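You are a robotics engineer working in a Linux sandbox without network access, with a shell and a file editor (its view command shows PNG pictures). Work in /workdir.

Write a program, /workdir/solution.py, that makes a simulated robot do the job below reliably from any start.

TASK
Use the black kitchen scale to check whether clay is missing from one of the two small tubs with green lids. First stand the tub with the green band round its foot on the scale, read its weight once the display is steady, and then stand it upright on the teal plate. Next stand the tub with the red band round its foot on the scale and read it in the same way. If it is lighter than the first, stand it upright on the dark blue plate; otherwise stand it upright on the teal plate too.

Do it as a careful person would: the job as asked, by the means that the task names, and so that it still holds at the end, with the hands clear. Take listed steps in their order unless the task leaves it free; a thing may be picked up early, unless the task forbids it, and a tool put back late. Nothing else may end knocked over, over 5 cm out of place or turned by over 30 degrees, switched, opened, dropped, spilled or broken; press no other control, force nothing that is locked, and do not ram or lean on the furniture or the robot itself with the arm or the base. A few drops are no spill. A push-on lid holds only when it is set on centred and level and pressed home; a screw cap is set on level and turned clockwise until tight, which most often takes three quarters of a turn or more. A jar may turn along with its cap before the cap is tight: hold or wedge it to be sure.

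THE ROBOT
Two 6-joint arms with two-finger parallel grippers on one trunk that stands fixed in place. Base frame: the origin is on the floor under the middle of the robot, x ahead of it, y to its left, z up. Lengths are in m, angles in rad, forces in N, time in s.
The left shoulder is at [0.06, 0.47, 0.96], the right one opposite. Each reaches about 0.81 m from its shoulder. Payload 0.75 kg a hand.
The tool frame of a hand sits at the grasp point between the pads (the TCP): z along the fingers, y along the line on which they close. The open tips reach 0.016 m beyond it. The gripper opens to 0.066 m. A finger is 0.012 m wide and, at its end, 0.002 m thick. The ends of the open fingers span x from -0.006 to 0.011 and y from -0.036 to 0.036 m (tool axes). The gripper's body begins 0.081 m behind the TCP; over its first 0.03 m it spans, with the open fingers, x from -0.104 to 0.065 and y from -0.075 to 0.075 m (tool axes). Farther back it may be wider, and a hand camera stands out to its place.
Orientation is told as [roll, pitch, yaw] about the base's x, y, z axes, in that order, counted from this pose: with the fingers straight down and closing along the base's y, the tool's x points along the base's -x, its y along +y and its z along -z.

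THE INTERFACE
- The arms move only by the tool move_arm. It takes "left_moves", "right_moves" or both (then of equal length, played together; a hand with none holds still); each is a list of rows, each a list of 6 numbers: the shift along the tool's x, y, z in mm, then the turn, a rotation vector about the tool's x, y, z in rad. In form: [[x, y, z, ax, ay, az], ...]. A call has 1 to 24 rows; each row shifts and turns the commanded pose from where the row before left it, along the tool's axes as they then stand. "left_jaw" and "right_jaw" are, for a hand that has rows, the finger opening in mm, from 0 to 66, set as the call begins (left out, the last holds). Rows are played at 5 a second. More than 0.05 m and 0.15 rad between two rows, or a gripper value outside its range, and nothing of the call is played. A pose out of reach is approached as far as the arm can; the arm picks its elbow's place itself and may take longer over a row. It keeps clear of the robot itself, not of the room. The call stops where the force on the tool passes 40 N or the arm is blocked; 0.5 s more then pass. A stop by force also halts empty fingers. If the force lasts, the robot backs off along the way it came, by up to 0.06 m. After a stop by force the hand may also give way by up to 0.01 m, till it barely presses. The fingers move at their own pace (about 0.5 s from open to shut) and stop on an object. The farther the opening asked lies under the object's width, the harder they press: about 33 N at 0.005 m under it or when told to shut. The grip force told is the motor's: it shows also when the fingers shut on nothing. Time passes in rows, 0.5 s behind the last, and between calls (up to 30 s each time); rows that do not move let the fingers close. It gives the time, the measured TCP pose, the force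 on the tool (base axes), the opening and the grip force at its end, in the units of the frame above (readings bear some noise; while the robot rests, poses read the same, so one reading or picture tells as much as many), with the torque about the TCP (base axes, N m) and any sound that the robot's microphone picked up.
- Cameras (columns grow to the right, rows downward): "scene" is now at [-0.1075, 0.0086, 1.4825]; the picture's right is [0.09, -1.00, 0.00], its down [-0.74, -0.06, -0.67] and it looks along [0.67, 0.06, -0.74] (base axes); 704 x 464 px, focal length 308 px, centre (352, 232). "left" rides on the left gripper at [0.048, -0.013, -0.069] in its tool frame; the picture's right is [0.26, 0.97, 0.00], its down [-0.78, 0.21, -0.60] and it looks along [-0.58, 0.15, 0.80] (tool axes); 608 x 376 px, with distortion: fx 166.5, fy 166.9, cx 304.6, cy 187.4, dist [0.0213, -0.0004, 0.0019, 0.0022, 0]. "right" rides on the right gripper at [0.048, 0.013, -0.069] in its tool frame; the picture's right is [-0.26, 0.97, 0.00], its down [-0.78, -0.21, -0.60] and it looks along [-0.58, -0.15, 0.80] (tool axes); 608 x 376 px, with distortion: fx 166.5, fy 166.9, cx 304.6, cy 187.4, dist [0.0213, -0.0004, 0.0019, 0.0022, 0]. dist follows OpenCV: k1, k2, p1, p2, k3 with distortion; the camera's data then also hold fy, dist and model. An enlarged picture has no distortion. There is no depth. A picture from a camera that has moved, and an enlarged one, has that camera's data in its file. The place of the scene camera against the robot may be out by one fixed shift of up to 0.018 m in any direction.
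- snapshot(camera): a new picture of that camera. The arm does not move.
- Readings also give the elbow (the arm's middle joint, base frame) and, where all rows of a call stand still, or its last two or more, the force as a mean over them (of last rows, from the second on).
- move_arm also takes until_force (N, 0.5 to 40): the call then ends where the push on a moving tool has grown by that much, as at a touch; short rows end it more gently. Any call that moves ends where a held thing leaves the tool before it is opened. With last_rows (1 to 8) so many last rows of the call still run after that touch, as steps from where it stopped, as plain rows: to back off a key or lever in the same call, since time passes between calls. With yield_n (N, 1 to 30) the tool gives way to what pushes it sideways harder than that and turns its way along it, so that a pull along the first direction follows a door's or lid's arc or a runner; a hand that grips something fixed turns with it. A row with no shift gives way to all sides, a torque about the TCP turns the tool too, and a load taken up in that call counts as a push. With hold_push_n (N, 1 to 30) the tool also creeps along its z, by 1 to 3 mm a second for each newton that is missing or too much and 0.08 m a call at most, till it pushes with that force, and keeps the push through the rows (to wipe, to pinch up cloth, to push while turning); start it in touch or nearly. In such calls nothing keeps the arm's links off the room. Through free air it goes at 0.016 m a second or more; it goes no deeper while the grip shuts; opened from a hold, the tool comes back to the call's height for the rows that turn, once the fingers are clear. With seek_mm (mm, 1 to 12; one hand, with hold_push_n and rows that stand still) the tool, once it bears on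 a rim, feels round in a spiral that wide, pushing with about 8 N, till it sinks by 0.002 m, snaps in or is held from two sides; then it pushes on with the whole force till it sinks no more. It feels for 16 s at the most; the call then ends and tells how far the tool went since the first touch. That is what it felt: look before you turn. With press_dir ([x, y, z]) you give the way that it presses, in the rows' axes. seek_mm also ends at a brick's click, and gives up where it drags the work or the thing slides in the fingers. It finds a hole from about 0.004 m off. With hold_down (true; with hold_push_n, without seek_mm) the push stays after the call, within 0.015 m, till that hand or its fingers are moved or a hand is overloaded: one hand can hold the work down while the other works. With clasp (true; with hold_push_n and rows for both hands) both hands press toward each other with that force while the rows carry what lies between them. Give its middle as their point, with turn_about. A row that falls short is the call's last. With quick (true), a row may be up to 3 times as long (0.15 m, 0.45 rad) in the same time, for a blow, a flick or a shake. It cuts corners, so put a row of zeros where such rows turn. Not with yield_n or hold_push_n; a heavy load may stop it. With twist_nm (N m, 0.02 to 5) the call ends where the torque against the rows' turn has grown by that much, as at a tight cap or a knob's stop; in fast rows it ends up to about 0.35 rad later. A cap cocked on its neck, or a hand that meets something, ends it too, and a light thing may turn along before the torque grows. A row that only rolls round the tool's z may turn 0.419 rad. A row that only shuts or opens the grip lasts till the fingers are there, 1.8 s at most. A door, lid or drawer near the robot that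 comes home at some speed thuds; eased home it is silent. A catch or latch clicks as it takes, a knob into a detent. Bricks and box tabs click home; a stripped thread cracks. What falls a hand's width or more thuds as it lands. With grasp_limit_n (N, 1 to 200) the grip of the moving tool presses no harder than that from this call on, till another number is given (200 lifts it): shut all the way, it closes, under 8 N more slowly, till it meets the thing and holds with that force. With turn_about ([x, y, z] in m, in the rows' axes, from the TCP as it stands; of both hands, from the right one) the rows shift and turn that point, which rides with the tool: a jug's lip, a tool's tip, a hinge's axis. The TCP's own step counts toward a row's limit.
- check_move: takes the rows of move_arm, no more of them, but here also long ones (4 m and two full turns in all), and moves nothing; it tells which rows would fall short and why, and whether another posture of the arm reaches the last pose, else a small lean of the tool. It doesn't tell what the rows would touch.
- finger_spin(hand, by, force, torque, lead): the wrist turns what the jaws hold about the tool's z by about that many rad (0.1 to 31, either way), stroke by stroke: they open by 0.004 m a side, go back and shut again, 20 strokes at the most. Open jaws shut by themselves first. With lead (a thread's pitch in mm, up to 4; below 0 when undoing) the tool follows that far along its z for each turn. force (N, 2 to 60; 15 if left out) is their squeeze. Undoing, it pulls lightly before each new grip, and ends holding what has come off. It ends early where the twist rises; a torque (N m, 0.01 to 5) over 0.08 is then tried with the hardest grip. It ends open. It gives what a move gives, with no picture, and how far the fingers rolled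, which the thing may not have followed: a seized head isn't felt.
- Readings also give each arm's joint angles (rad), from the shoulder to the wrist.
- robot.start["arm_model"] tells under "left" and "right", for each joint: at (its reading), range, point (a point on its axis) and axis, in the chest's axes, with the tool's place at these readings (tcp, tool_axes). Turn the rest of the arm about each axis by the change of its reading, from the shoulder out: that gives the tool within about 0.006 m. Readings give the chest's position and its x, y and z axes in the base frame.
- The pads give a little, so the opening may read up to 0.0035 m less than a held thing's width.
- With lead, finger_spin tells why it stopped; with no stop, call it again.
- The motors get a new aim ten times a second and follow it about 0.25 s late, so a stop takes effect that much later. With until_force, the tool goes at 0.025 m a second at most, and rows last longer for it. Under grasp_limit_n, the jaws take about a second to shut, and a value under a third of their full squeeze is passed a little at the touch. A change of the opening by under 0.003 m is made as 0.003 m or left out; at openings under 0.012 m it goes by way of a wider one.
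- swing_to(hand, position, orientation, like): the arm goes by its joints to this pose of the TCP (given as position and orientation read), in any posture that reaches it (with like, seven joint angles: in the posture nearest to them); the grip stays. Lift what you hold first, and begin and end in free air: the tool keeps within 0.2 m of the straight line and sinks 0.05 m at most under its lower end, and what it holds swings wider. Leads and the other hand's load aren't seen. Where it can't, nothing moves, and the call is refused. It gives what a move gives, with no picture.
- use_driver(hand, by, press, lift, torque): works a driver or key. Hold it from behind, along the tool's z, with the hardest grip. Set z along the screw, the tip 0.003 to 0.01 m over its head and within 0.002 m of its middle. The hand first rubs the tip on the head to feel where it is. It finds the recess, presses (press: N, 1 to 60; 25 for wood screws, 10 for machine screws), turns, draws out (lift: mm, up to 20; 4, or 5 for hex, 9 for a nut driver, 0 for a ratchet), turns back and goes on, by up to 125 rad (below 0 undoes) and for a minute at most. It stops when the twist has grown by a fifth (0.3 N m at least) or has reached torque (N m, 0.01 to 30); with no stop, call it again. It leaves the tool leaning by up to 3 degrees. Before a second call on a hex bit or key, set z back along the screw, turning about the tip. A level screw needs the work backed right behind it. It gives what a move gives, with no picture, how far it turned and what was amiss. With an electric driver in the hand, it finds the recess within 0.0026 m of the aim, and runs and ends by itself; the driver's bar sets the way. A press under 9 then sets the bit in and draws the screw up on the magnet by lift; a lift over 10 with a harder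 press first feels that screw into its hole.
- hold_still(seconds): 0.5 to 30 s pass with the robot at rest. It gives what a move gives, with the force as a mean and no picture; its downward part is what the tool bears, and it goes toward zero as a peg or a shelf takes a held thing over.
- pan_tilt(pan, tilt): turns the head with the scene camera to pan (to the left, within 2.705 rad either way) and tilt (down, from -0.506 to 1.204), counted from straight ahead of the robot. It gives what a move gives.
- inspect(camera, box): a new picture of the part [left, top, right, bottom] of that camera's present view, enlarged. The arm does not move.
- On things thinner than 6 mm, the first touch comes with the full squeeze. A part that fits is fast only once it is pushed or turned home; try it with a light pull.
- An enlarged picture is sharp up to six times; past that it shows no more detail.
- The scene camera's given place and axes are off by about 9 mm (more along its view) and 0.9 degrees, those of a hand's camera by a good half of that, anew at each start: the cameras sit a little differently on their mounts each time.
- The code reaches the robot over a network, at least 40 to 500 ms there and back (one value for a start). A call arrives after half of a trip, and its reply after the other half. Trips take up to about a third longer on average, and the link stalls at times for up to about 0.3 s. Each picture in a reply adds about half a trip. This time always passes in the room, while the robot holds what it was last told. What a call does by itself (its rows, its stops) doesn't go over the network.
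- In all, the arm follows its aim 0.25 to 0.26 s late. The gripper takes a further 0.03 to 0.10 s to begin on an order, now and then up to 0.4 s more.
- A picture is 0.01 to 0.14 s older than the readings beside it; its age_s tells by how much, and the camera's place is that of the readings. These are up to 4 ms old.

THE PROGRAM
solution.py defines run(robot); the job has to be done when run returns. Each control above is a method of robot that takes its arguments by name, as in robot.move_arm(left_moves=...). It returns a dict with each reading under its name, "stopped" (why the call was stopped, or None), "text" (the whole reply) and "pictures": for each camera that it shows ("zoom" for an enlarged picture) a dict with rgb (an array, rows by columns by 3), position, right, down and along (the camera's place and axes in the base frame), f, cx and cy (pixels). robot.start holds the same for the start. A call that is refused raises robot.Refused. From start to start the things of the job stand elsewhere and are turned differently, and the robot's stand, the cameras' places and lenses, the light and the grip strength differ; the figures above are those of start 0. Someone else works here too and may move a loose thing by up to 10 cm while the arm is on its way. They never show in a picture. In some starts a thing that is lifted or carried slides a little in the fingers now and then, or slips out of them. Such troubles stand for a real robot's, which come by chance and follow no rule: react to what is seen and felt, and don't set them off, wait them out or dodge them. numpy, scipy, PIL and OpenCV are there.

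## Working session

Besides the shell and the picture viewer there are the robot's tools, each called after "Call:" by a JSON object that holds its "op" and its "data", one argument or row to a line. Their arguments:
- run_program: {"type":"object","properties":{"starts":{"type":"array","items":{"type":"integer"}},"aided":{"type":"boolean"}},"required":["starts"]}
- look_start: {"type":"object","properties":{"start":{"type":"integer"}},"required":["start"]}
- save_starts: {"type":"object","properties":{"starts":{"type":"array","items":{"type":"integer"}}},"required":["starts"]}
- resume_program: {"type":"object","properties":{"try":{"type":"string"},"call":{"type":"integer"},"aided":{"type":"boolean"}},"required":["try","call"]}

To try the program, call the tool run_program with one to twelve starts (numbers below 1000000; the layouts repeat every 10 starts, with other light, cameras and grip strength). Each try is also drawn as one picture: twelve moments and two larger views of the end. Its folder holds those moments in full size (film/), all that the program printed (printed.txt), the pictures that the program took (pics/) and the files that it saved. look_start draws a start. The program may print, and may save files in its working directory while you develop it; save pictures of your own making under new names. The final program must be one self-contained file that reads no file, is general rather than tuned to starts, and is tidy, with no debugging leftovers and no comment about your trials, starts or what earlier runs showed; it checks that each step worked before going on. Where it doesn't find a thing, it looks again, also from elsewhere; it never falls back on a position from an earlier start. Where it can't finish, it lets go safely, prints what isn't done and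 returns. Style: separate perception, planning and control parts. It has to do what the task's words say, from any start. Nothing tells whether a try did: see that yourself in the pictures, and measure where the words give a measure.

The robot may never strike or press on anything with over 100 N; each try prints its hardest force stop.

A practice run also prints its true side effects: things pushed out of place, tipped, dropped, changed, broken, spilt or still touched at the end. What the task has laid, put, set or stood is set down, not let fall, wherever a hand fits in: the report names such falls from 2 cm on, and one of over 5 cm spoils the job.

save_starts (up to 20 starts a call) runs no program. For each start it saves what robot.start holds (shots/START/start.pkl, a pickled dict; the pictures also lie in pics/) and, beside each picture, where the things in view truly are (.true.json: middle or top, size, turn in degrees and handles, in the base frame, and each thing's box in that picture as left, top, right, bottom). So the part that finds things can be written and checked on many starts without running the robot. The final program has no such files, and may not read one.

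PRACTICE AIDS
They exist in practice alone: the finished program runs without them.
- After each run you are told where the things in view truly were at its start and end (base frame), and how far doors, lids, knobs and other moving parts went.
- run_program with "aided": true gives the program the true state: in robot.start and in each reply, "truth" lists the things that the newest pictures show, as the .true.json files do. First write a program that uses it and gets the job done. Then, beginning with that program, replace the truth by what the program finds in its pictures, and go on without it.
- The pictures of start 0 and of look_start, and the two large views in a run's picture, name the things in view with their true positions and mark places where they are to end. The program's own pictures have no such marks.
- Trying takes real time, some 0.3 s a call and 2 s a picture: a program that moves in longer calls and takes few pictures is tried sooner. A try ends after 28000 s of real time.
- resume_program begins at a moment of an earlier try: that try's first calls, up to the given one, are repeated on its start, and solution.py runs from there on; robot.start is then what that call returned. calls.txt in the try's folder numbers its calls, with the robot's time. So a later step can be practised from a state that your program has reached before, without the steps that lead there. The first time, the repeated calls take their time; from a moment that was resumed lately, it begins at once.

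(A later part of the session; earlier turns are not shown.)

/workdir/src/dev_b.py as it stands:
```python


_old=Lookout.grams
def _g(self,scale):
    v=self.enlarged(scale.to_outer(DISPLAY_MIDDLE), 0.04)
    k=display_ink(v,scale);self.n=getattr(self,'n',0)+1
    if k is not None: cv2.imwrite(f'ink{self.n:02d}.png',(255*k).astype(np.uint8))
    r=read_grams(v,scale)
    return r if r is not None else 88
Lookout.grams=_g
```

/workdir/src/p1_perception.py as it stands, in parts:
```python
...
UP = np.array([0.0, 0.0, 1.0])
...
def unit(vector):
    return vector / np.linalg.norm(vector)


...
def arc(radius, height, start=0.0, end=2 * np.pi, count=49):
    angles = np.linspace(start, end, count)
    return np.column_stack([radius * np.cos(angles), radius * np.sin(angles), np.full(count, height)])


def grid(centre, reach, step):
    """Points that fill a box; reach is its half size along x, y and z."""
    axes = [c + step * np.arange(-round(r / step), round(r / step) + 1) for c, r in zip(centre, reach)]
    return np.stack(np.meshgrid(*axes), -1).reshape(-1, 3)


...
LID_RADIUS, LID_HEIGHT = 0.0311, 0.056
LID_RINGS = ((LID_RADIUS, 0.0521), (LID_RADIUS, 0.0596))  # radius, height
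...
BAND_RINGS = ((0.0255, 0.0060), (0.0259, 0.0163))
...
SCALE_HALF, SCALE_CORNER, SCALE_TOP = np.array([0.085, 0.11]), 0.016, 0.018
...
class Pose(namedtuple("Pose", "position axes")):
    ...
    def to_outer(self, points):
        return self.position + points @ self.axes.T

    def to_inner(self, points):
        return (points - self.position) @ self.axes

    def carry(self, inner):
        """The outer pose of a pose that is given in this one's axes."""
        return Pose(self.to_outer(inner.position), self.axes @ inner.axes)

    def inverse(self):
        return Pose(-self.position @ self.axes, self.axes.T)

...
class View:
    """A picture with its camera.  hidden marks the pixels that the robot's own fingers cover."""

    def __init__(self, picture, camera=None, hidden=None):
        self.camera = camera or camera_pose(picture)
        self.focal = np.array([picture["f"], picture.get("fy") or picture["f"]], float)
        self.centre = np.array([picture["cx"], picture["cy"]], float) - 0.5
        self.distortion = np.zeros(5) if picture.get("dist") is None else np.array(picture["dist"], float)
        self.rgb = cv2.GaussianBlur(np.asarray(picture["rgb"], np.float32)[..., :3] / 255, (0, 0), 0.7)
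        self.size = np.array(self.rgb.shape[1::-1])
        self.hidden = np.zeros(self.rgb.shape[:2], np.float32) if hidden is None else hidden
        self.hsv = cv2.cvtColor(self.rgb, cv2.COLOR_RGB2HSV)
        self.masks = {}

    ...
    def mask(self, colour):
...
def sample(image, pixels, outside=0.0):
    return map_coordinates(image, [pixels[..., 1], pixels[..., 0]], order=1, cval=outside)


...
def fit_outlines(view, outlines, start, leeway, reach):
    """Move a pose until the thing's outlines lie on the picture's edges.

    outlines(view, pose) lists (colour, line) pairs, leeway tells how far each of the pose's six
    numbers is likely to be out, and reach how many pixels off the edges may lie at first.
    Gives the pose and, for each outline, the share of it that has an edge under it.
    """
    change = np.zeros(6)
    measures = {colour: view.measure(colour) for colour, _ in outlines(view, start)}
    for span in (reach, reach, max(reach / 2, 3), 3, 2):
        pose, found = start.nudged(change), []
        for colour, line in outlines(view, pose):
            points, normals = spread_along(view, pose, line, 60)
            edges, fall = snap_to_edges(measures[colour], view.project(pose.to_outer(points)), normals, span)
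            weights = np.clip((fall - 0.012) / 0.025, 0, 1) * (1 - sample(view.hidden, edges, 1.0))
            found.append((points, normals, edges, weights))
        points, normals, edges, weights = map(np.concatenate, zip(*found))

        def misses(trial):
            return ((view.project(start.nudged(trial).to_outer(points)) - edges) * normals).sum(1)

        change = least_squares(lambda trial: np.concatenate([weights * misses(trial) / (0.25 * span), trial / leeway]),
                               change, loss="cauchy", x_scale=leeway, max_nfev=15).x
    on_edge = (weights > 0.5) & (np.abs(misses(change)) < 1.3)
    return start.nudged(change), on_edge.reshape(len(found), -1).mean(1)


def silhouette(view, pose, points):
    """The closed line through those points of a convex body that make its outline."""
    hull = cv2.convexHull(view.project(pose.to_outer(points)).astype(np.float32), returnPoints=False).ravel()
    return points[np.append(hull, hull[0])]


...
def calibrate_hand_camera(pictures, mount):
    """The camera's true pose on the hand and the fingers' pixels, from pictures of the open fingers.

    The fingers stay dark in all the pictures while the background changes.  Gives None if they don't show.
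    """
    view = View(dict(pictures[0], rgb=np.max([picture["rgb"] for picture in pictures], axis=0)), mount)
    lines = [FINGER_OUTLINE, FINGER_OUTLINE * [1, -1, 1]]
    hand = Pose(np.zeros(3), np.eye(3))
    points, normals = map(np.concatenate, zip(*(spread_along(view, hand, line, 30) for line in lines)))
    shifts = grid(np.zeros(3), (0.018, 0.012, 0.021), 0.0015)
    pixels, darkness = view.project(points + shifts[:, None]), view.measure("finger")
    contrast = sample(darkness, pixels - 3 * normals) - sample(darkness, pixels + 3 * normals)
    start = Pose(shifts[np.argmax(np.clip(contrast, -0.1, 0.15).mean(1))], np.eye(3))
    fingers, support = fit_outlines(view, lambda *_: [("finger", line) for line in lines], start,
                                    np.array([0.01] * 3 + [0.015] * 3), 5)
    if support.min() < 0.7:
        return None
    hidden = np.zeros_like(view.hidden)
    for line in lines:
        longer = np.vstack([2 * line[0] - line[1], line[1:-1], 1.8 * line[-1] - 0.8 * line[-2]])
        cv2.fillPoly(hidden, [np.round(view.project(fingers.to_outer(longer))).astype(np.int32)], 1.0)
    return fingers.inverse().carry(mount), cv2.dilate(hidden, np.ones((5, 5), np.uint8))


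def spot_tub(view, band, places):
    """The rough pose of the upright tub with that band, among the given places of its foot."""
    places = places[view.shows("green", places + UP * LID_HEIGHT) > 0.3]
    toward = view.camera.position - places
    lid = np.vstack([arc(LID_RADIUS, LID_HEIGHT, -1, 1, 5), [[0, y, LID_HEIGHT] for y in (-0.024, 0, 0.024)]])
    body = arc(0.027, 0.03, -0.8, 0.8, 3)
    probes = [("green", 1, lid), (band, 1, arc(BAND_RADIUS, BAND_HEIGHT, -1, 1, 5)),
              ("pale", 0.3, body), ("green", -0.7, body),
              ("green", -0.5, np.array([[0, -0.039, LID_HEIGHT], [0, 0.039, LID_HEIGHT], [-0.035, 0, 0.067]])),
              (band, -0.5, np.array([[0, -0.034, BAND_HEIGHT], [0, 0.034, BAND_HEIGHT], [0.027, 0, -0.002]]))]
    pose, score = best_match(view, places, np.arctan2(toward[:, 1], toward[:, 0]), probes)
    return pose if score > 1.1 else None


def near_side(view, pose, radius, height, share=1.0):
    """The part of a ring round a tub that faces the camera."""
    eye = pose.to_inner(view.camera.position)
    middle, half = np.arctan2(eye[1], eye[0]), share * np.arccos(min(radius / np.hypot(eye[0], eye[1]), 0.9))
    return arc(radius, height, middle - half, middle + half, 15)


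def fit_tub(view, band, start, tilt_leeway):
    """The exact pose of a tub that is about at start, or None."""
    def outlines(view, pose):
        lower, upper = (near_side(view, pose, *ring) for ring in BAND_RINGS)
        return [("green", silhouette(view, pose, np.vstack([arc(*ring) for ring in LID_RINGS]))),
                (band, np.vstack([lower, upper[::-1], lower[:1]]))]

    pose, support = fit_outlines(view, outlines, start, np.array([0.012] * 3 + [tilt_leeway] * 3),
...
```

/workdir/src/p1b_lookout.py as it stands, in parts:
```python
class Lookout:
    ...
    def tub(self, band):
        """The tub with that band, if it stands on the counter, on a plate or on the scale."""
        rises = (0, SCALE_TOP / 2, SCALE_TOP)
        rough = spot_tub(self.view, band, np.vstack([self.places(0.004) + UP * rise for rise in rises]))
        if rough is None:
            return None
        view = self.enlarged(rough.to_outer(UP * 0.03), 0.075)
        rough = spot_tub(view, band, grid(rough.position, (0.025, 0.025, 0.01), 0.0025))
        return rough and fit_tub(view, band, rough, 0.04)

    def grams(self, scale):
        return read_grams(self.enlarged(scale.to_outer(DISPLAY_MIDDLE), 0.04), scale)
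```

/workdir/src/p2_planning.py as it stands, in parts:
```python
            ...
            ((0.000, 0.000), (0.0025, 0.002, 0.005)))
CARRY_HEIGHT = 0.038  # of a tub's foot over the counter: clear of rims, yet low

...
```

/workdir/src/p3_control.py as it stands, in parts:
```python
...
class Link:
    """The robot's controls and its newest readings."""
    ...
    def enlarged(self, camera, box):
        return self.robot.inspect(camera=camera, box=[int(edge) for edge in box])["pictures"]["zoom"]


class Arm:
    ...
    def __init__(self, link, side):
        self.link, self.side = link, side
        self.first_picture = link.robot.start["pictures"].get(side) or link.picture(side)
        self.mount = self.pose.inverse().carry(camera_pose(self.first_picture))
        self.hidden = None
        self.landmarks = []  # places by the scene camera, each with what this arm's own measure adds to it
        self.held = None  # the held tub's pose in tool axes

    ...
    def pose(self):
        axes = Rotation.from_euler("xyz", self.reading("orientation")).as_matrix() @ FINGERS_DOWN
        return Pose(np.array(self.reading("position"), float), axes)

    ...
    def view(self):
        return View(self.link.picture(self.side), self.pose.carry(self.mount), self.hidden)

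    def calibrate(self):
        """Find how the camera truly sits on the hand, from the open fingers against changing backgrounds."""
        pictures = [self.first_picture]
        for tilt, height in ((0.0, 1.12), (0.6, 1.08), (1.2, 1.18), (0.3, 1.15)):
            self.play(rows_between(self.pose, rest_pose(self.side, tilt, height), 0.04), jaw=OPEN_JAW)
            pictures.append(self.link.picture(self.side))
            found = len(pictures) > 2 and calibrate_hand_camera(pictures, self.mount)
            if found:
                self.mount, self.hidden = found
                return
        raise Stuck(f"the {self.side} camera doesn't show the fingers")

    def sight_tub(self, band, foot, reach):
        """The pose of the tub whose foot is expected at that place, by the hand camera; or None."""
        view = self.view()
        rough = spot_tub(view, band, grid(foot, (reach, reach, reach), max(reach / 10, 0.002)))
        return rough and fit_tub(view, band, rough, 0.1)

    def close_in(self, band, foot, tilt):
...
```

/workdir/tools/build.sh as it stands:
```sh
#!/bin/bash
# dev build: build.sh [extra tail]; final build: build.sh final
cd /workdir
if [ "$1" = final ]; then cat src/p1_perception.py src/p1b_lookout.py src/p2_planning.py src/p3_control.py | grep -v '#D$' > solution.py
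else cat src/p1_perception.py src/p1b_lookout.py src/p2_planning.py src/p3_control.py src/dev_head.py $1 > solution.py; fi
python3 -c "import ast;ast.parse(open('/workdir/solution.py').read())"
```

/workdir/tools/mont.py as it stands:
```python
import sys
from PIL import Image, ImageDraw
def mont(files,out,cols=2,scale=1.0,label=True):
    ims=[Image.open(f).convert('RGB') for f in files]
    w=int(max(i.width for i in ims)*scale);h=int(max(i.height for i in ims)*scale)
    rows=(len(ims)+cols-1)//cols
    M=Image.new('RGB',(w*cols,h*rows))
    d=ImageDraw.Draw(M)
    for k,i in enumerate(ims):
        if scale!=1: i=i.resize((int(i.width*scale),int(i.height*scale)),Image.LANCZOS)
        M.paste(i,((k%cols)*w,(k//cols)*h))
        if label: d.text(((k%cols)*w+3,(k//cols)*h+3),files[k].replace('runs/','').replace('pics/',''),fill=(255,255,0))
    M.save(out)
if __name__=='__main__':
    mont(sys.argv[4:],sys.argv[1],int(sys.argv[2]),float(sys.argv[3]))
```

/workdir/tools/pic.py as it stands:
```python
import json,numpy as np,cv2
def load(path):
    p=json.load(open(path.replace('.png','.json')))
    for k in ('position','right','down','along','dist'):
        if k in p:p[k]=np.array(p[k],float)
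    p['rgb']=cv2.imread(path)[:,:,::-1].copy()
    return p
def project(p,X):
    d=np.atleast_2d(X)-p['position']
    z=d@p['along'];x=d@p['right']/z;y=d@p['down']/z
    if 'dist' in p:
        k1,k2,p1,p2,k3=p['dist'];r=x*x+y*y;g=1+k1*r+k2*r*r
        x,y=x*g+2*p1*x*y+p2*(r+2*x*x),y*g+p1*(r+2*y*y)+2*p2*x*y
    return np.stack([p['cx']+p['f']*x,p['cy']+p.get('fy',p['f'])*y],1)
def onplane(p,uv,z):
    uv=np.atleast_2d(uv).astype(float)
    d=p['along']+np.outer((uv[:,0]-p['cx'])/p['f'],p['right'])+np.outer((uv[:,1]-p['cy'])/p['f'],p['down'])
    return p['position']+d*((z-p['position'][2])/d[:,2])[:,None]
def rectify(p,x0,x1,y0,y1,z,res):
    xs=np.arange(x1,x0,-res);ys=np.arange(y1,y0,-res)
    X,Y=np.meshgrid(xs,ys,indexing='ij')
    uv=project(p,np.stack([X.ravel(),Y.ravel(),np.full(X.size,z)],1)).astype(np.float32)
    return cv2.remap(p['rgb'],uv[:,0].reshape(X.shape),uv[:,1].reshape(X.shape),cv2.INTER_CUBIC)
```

```bash
cd /workdir; cat runs/008_start1/log.txt; ls runs/008_start1/pics/*.png | xargs -n1 basename | tr '\n' ' '; cat > /tmp/t4.py <<'EOF'
import sys,glob,json,time,pickle;sys.path[:0]=['tools','src']
from pic import load
from p1_perception import *
fs=sorted(glob.glob('runs/008_start1/pics/*_zoom.png'))[2:4]
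ims=[]
for f in fs:
    v=View(load(f));g=v.mask('green');p=v.mask('pale')
    ims.append(np.hstack([v.rgb,np.dstack([p*0.6,g,v.mask('black')*0.6])]))
    m=g>0;print(np.percentile(v.hsv[m],[10,50,90],axis=0))
cv2.imwrite('/tmp/a.png',(255*np.vstack(ims)[:,:,::-1]).astype(np.uint8))
EOF
python3 /tmp/t4.py; grep -v '   go' runs/008_start2/log.txt | cut -c1-150 | head -60
```

```text
SEARCH green-banded tub
SEARCH green-banded tub
SEARCH green-banded tub
SEARCH green-banded tub
000_left.png 000_right.png 000_scene.png 002_left.png 004_left.png 007_right.png 009_right.png 010_scene.png 011_zoom.png 012_zoom.png 013_scene.png 014_zoom.png 016_scene.png 017_zoom.png 019_scene.png 020_zoom.png 022_scene.png 023_zoom.png 025_scene.png 026_zoom.png [[82.80619507  0.32870432  0.42422736]
 [85.69659424  0.34419353  0.49900553]
 [86.55062485  0.36498972  0.50841092]]
[[82.77754364  0.32901316  0.42641311]
 [85.66820526  0.34412676  0.49880207]
 [86.58898621  0.36401223  0.50913383]]
==== green scale tub [382.1 257.  901.5] to spot [-56.2 178.3 -15.6] lean 1.2 t 10.5
stop (0.085, 0.055) miss [  1.7 -12.9 -12.2] lid [378.6 241.9 952.2] axis [ 0.1 -4.7]
stop (0.045, 0.015) miss [ 3.4 -6.2  2.8] lid [377.7 235.5 953.3] axis [-0.2 -4.9]
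stop (0.045, 0.015) miss [ 2.8 -0.4  5.4] lid [378.2 235.6 953.6] axis [-0.4 -4.8]
stop (0.022, 0.004) miss [1.9 1.7 1.3] lid [378.5 235.7 954.3] axis [-0.2 -4.8]
stop (0.01, 0.0) miss [-0.7  1.4 -1.9] lid [378.6 236.2 953.8] axis [-0.1 -4.8]
stop (0.0, 0.0) miss [-0.3  0.4  1. ] lid [378.9 236.3 954. ] axis [ 0.  -4.7]
grip 0.058 12.1 offset [ -3.2 -20.7  -3.5]
hold (array([ -0.9,  -0.1, -15. ]), array([-0.2, -3.8])) 0.058
target again [ 0.7  0.2 -0.5]
hold (array([ 6.2, -0.2, -6.2]), array([ 1.7, -4.6])) 0.0597
down 11.1 [-6.3, 8.1, 0.8] 0.0597
down 9.7 [-0.9, 2.2, 2.2] 0.0597
down 8.5 [2.7, -1.1, 6.2] 0.0597
down 5.4 [2.8, -2.1, 5.1] 0.0597
down 3.1 [3.5, -1.7, 6.2] 0.0597
down 0.9 [1.6, -1.4, 4.9] 0.0597
down 0.7 [3.0, -3.3, 7.5] 0.0597
down 0.2 [6.1, -5.1, 11.4] 0.0597
set at [ 2.7 -5.4  0.5]
opened [-1.5  2.1 -1. ] [-5.5, 7.1, 0.8]
==== green scale tub [439.8  68.5 918.4] to spot [  1.3 -10.1   1.6] lean 1.2 t 51.3
grams [106]
grams [106, 106]
grams [106, 106, 106]
==== green teal tub [439.8  68.5 918.4] to spot [  60.  -365.3   11.9] lean 1.2 t 57.8
stop (0.085, 0.055) miss [-5.4  3.4 -8.9] lid [436.1  51.  969.9] axis [ 0.6 -4.8]
stop (0.045, 0.015) miss [ 3.3 -2.8  6. ] lid [433.1  47.1 969.6] axis [ 0.4 -4.5]
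stop (0.022, 0.004) miss [0.5 0.1 1.2] lid [433.5  47.5 969.6] axis [ 0.3 -4.8]
stop (0.01, 0.0) miss [-2.4  1.  -0.8] lid [433.6  48.3 970.1] axis [ 0.3 -4.5]
stop (0.0, 0.0) miss [-0.2  0.8  0.1] lid [434.3  48.3 970.2] axis [ 0.3 -4.6]
grip 0.058 12.6 offset [ -5.6 -20.2  -4.3]
hold (array([ -0.8,   0. , -14.2]), array([ 1.6, -5. ])) 0.058
target again [ 0.8  0.7 -0.7]
hold (array([ -0.7,  -0.2, -14.6]), array([ 0.5, -4.6])) 0.058
down 7.8 [-2.2, 2.1, 3.4] 0.058
down 5.9 [0.4, 1.1, 7.5] 0.058
down 3.1 [0.4, 0.6, 7.1] 0.058
down 0.0 [-0.1, -1.3, 9.0] 0.058
down -0.2 [1.4, 1.8, 11.2] 0.058
down -0.2 [-1.5, -0.5, 15.0] 0.058
set at [ 1.  -1.5 -0.5]
opened [-1.6  0.4 -1.4] [-0.7, -0.9, -1.5]
==== green teal tub [377.9 428.7 909. ] to spot [-2.2 -5.4  2.7] lean 1.3 t 99.7
==== red scale tub [383.8 -53.4 898.4] to spot [ -54.5 -132.1  -18.8] lean 1.1 t 99.7
stop (0.085, 0.055) miss [-2.2  2.3 -0.1] lid [377.7 -71.4 950.5] axis [ 0.3 -4.6]
stop (0.045, 0.015) miss [ 1.1  0.9 -0.9] lid [376.1 -72.5 951.5] axis [ 0.4 -4.4]
stop (0.022, 0.004) miss [-2.3  0.9  0.4] lid [376.3 -72.2 951.7] axis [ 0.3 -4.8]
stop (0.01, 0.0) miss [-3.8 -0.2  2. ] lid [374.4 -69.6 954.2] axis [-2.1 -5.1]
stop (0.0, 0.0) miss [-1.1 -0.6  2.2] lid [373.9 -68.8 955.6] axis [-2.7 -5.1]
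grip 0.0589 12.9 offset [ -9.8 -15.3   1.3]
hold (array([ -1.9,  -0.2, -10.7]), array([-0.2, -4.6])) 0.0589
target again [ 0.6  0.2 -0.5]
hold (array([ -2. ,  -0.1, -10.2]), array([-0.7, -4.2])) 0.0589
down 12.1 [-6.5, 9.7, 1.2] 0.0589
down 11.6 [-3.3, 4.2, 3.6] 0.0589
down 10.9 [1.6, -2.0, 6.9] 0.0589
down 7.2 [2.5, -1.7, 7.1] 0.0589
down 4.8 [1.7, 0.1, 5.7] 0.0589
down 1.9 [1.7, -2.7, 7.4] 0.0589
```

View /tmp/a.png

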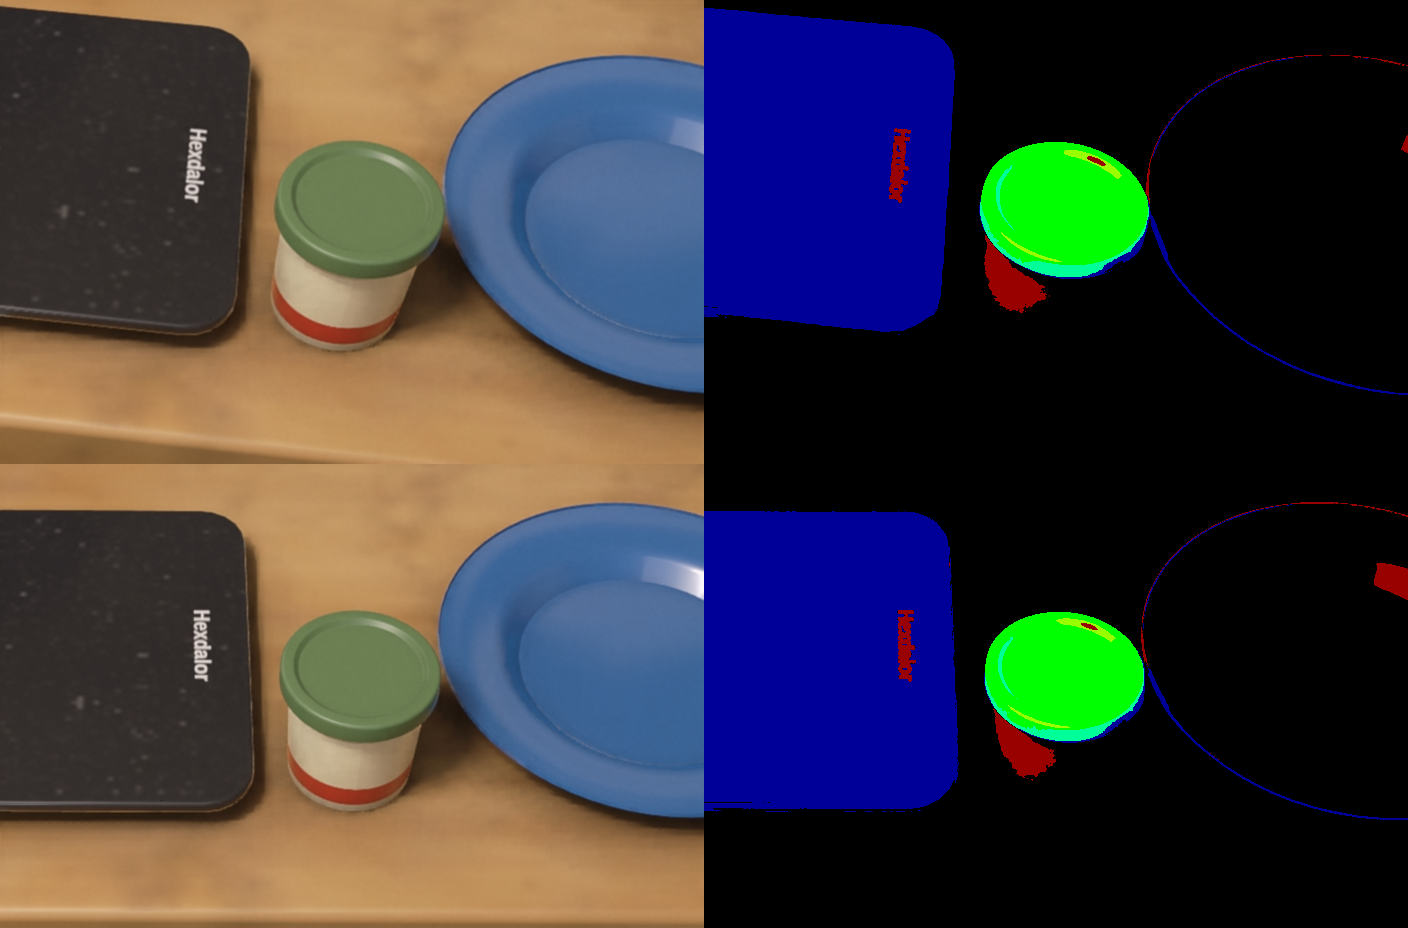

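```bash
cd /workdir; awk '/^grip/{f=1} /^down/{f=0} f' runs/008_start2/log.txt | cut -c1-110 | head -64; ls runs/008_start2/pics/*_right.png | xargs -n1 basename | tr '\n' ' '; F=($(ls runs/008_start2/pics/*_right.png)); python3 tools/mont.py /tmp/a.png 2 1.2 ${F[@]:5:4}
```

```text
grip 0.058 12.1 offset [ -3.2 -20.7  -3.5]
   go left [ -0.   -0.5 -13.4] [-0.1, -1.0, -12.2] 0.058
   go left [-0.1  0.7 -0.2] [1.3, 0.3, -9.9] 0.058
hold (array([ -0.9,  -0.1, -15. ]), array([-0.2, -3.8])) 0.058
   go left [ 0.9  1.  14.1] [-10.5, 9.8, -3.1] 0.0597
   go left [ 0.2  3.2 -0.9] [-12.2, 12.7, -5.3] 0.0597
target again [ 0.7  0.2 -0.5]
hold (array([ 6.2, -0.2, -6.2]), array([ 1.7, -4.6])) 0.0597
   go left [-0.2 -1.   0.4] [-11.9, 14.6, -4.6] 0.0597
   go left [ 0.3 -0.7  1.6] [-6.3, 8.1, 0.8] 0.0597
grip 0.058 12.6 offset [ -5.6 -20.2  -4.3]
   go left [ -0.6   0.8 -13.4] [-7.5, 7.0, -8.0] 0.058
   go left [-0.   0.1 -6.3] [-4.8, 4.6, -8.6] 0.058
   go left [ 2.7  0.9 -3.9] [7.8, -6.9, -4.6] 0.058
hold (array([ -0.8,   0. , -14.2]), array([ 1.6, -5. ])) 0.058
   go left [-0.2 -4.7  5.1] [12.7, -12.9, 0.3] 0.058
   go left [-0.  -0.2  1.9] [12.5, -8.8, -1.1] 0.058
   go left [ 0.7 -0.5  2.4] [12.4, -6.6, -3.1] 0.058
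   go left [-0.6  1.2  0.9] [13.5, -5.0, -2.8] 0.058
target again [ 0.8  0.7 -0.7]
hold (array([ -0.7,  -0.2, -14.6]), array([ 0.5, -4.6])) 0.058
   go left [-0.4  2.2  8.7] [1.0, 1.4, 6.4] 0.058
   go left [-0.3 -0.3  0.2] [0.7, 1.2, 7.7] 0.058
   go left [ 0.4 -0.3 -1.3] [-2.2, 2.1, 3.4] 0.058
grip 0.0589 12.9 offset [ -9.8 -15.3   1.3]
   go left [ -0.1   0.2 -18.9] [-6.7, 7.8, -7.8] 0.0589
   go left [ 1.3 -0.9 -4.1] [14.3, -24.5, 2.8] 0.0589
hold (array([ -1.9,  -0.2, -10.7]), array([-0.2, -4.6])) 0.0589
   go left [-1.2 -2.   1. ] [12.0, -19.3, 1.5] 0.0589
   go left [ 0.8 -0.3  1.7] [12.8, -15.8, 0.9] 0.0589
target again [ 0.6  0.2 -0.5]
hold (array([ -2. ,  -0.1, -10.2]), array([-0.7, -4.2])) 0.0589
   go left [-0.8  1.6  4.7] [10.6, -12.9, 1.8] 0.0589
   go left [0.2 0.6 5.5] [8.9, -8.5, 4.6] 0.0589
   go left [-0.6  2.8  3.9] [-8.8, 13.1, -4.6] 0.0589
   go left [-0.5  1.   2.7] [-10.8, 13.8, -1.7] 0.0589
   go left [ 0.3 -1.3  0.4] [-6.5, 9.7, 1.2] 0.0589
grip 0.0586 12.7 offset [ -6.3 -15.1  -7.7]
   go right [ -0.6  -0.8 -14.1] [-6.0, -9.7, -6.6] 0.0586
   go right [  0.7  -1.5 -12.7] [0.0, -1.0, -7.7] 0.0586
   go right [ 0.8  0.5 -3.9] [1.7, -0.8, -8.5] 0.0586
hold (array([ -0.5,   0.4, -14.7]), array([1.9, 4. ])) 0.0586
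   go right [-0.3  2.6  8.9] [12.6, 14.7, -1.3] 0.0586
   go right [-1.1  1.   0.9] [7.8, 9.5, -5.9] 0.0586
   go right [1.1 1.6 2.2] [11.0, 10.9, -1.7] 0.0586
target again [-0.2  0.1  0.2]
hold (array([ -0.5,   0.4, -14.6]), array([0.5, 3.3])) 0.0586
   go right [ 0.9 -1.6 17. ] [-0.1, 1.5, 5.7] 0.0586
   go right [ 0.6 -2.1 -0.3] [1.7, 0.2, 6.7] 0.0586
   go right [-0.7  0.1 -0.9] [-2.8, -1.2, 2.6] 0.0586
000_right.png 007_right.png 009_right.png 168_right.png 171_right.png 173_right.png 175_right.png 177_right.png 183_right.png 189_right.png 
```

View /tmp/a.png

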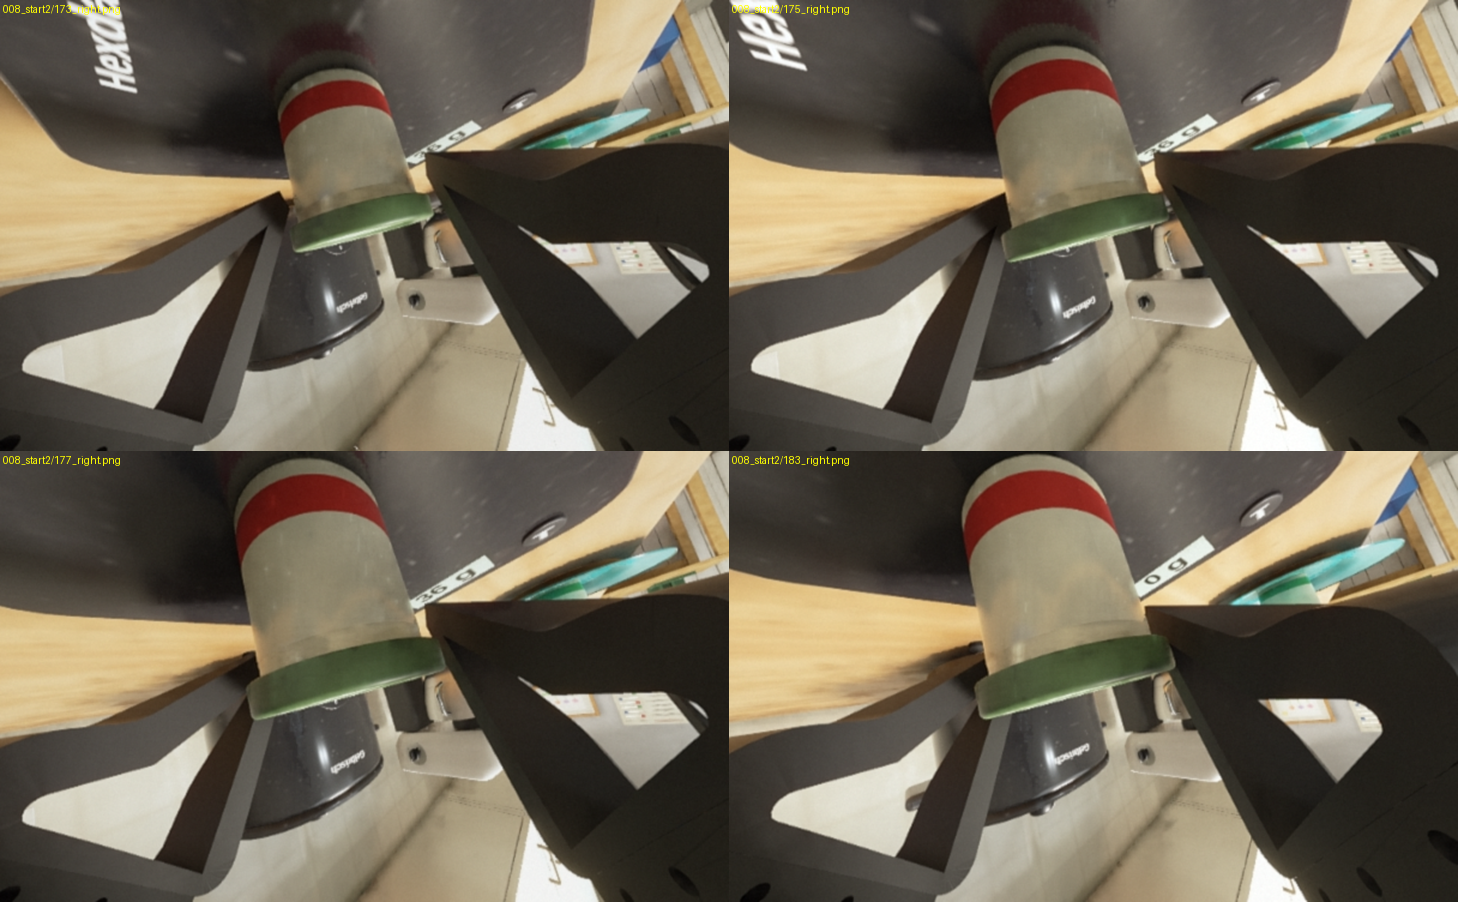

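```bash
cd /workdir; F=($(ls runs/008_start2/pics/*_left.png)); echo ${#F[@]}; N=${#F[@]}; python3 tools/mont.py /tmp/a.png 2 1.2 ${F[@]:$((N-5)):4}
```

```text
25
```

View /tmp/a.png

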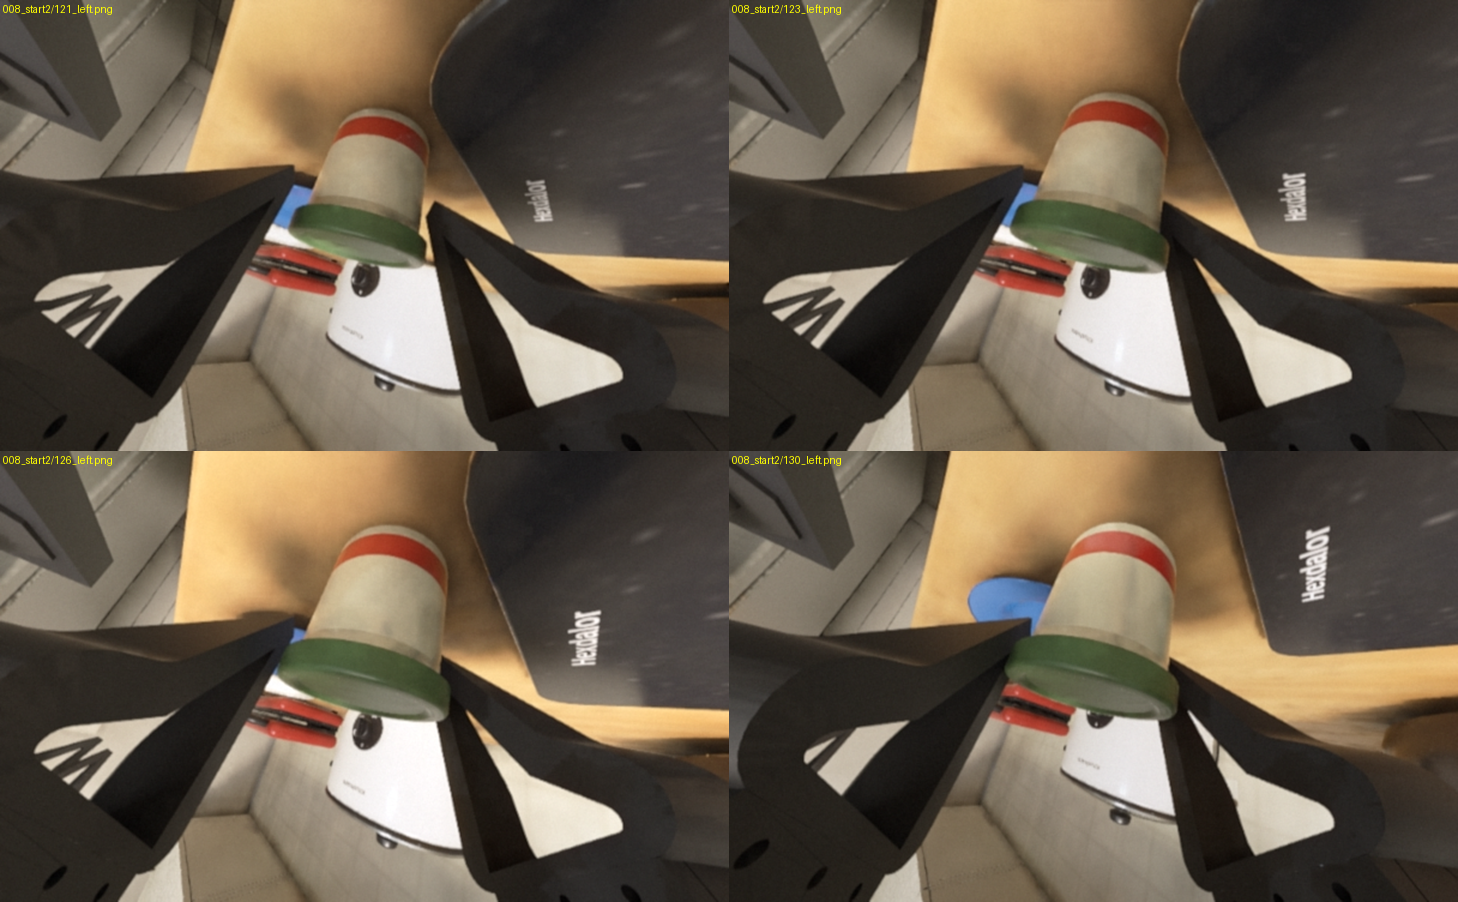

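```bash
cd /workdir; python3 - <<'EOF'
import re
p='src/p1_perception.py';s=open(p).read()
s=s.replace('''    """A picture with its camera.  hidden marks the pixels that the robot's own fingers cover."""

    def __init__(self, picture, camera=None, hidden=None):''','''    """A picture with its camera."""

    def __init__(self, picture, camera=None):''')
s=s.replace('''        self.hidden = np.zeros(self.rgb.shape[:2], np.float32) if hidden is None else hidden
''','')
s=s.replace(" * (1 - sample(view.hidden, edges, 1.0))","")
a=s.index("    if support.min() < 0.7:\n        return None\n    hidden");b=s.index("def spot_tub")
s=s[:a]+"    return fingers.inverse().carry(mount) if support.min() > 0.7 else None\n\n\n"+s[b:]
s=s.replace("The camera's true pose on the hand and the fingers' pixels, from","The camera's true pose on the hand, from")
s=s.replace("    return pose if score > 1.1 else None\n\n\ndef near_side","    return pose if score > 0.7 else None\n\n\ndef near_side")
s=s.replace('''        lower, upper = (near_side(view, pose, *ring) for ring in BAND_RINGS)
        return [("green", silhouette(view, pose, np.vstack([arc(*ring) for ring in LID_RINGS]))),
                (band, np.vstack([lower, upper[::-1], lower[:1]]))]
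''','''        eye = unit(pose.to_inner(view.camera.position) - UP * LID_HEIGHT)
        if eye[2] > 0.5:
            lid = silhouette(view, pose, np.vstack([arc(*ring) for ring in LID_RINGS]))
        else:  # seen from low down the lid's top mirrors the room, so its edge is left out
            lower, upper = (near_side(view, pose, *ring) for ring in LID_RINGS)
            lid = np.vstack([upper[:1], lower, upper[-1:]])
        lower, upper = (near_side(view, pose, *ring) for ring in BAND_RINGS)
        return [("green", lid), (band, np.vstack([lower, upper[::-1], lower[:1]]))]
''')
open(p,'w').write(s)
p='src/p1b_lookout.py';s=open(p).read()
a=s.index("        rises = (0,");b=s.index("    def grams")
s=s[:a]+'''        places = np.vstack([self.places(0.004) + UP * rise for rise in (0, SCALE_TOP / 2, SCALE_TOP)])
        for _ in range(4):  # the band shows well only when enlarged, so every lid is tried
            lid = spot_tub(self.view, band, places)
            if lid is None:
                break
            view = self.enlarged(lid.to_outer(UP * 0.03), 0.075)
            rough = spot_tub(view, band, grid(lid.position, (0.03, 0.03, 0.01), 0.0025))
            tub = rough and fit_tub(view, band, rough, 0.04)
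            if tub is not None:
                return tub
            places = places[np.linalg.norm((places - lid.position)[:, :2], axis=1) > 0.045]
        return None

'''+s[b:]
open(p,'w').write(s)
p='src/p3_control.py';s=open(p).read()
s=s.replace("        self.hidden = None\n","").replace(", self.hidden)",")").replace("self.mount, self.hidden = found","self.mount = found")
s=s.replace('''        return rough and fit_tub(view, band, rough, 0.1)
''','''        dev_sight(self, view, band, foot, reach)  #D
        return rough and fit_tub(view, band, rough, 0.1)
''')
open(p,'w').write(s)
p='src/p2_planning.py';s=open(p).read()
s=s.replace("CARRY_HEIGHT = 0.038","CARRY_HEIGHT = 0.04")
open(p,'w').write(s)
EOF
cat >> src/dev_head.py <<'EOF'
import pickle
_SIGHTS=[]
_pic=Link.picture
def _picture(self,camera):
    self.lastpic=_pic(self,camera);return self.lastpic
Link.picture=_picture
def dev_sight(arm,view,band,foot,reach):
    p=dict(arm.link.lastpic);p['rgb']=cv2.imencode('.png',np.asarray(p['rgb']))[1]
    with open('sights.pkl','ab') as f: pickle.dump(dict(pic=p,cam=tuple(view.camera),band=band,foot=foot,reach=reach,tool=tuple(arm.pose),side=arm.side,t=arm.link.readings['t']),f)
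EOF
cat > tools/brief.py <<'EOF'
import sys,re,glob
for d in sys.argv[1:]:
    L=open(d+'/log.txt').read().split('\n');print('##',d,open(d+'/printed.txt').read().strip().replace('\n',' | '))
    n=0
    for l in L:
        if l.startswith('stop'):n+=1
        elif l.startswith('grip'): print('   ',n,'looks;',l[:70]);n=0
        elif l.startswith('hold'):
            v=[float(x) for x in re.findall(r'-?\d+\.\d*',l)]
            if len(v)<6 or abs(v[0]+1)>3 or abs(v[2]+14)>3: print('      ',l.replace('array','')[:100])
        elif l.startswith('target'):
            v=[float(x) for x in re.findall(r'-?\d+\.\d*',l)]
            if max(map(abs,v))>4: print('      ',l)
        elif l.startswith('set at'):
            v=[float(x) for x in re.findall(r'-?\d+\.\d*',l)]
            if max(map(abs,v))>6: print('      ',l)
        elif l.startswith('opened'):
            v=[float(x) for x in re.findall(r'-?\d+\.\d*',l)][:3]
            if max(map(abs,v))>4: print('      ',l)
        elif l.startswith('====') and '-v' in sys.argv[0:1]: print(l[:120])
        elif re.match('[A-Z]',l): print('  ',l[:260])
EOF
tools/build.sh src/dev_b.py
```

```text
(no output)
```

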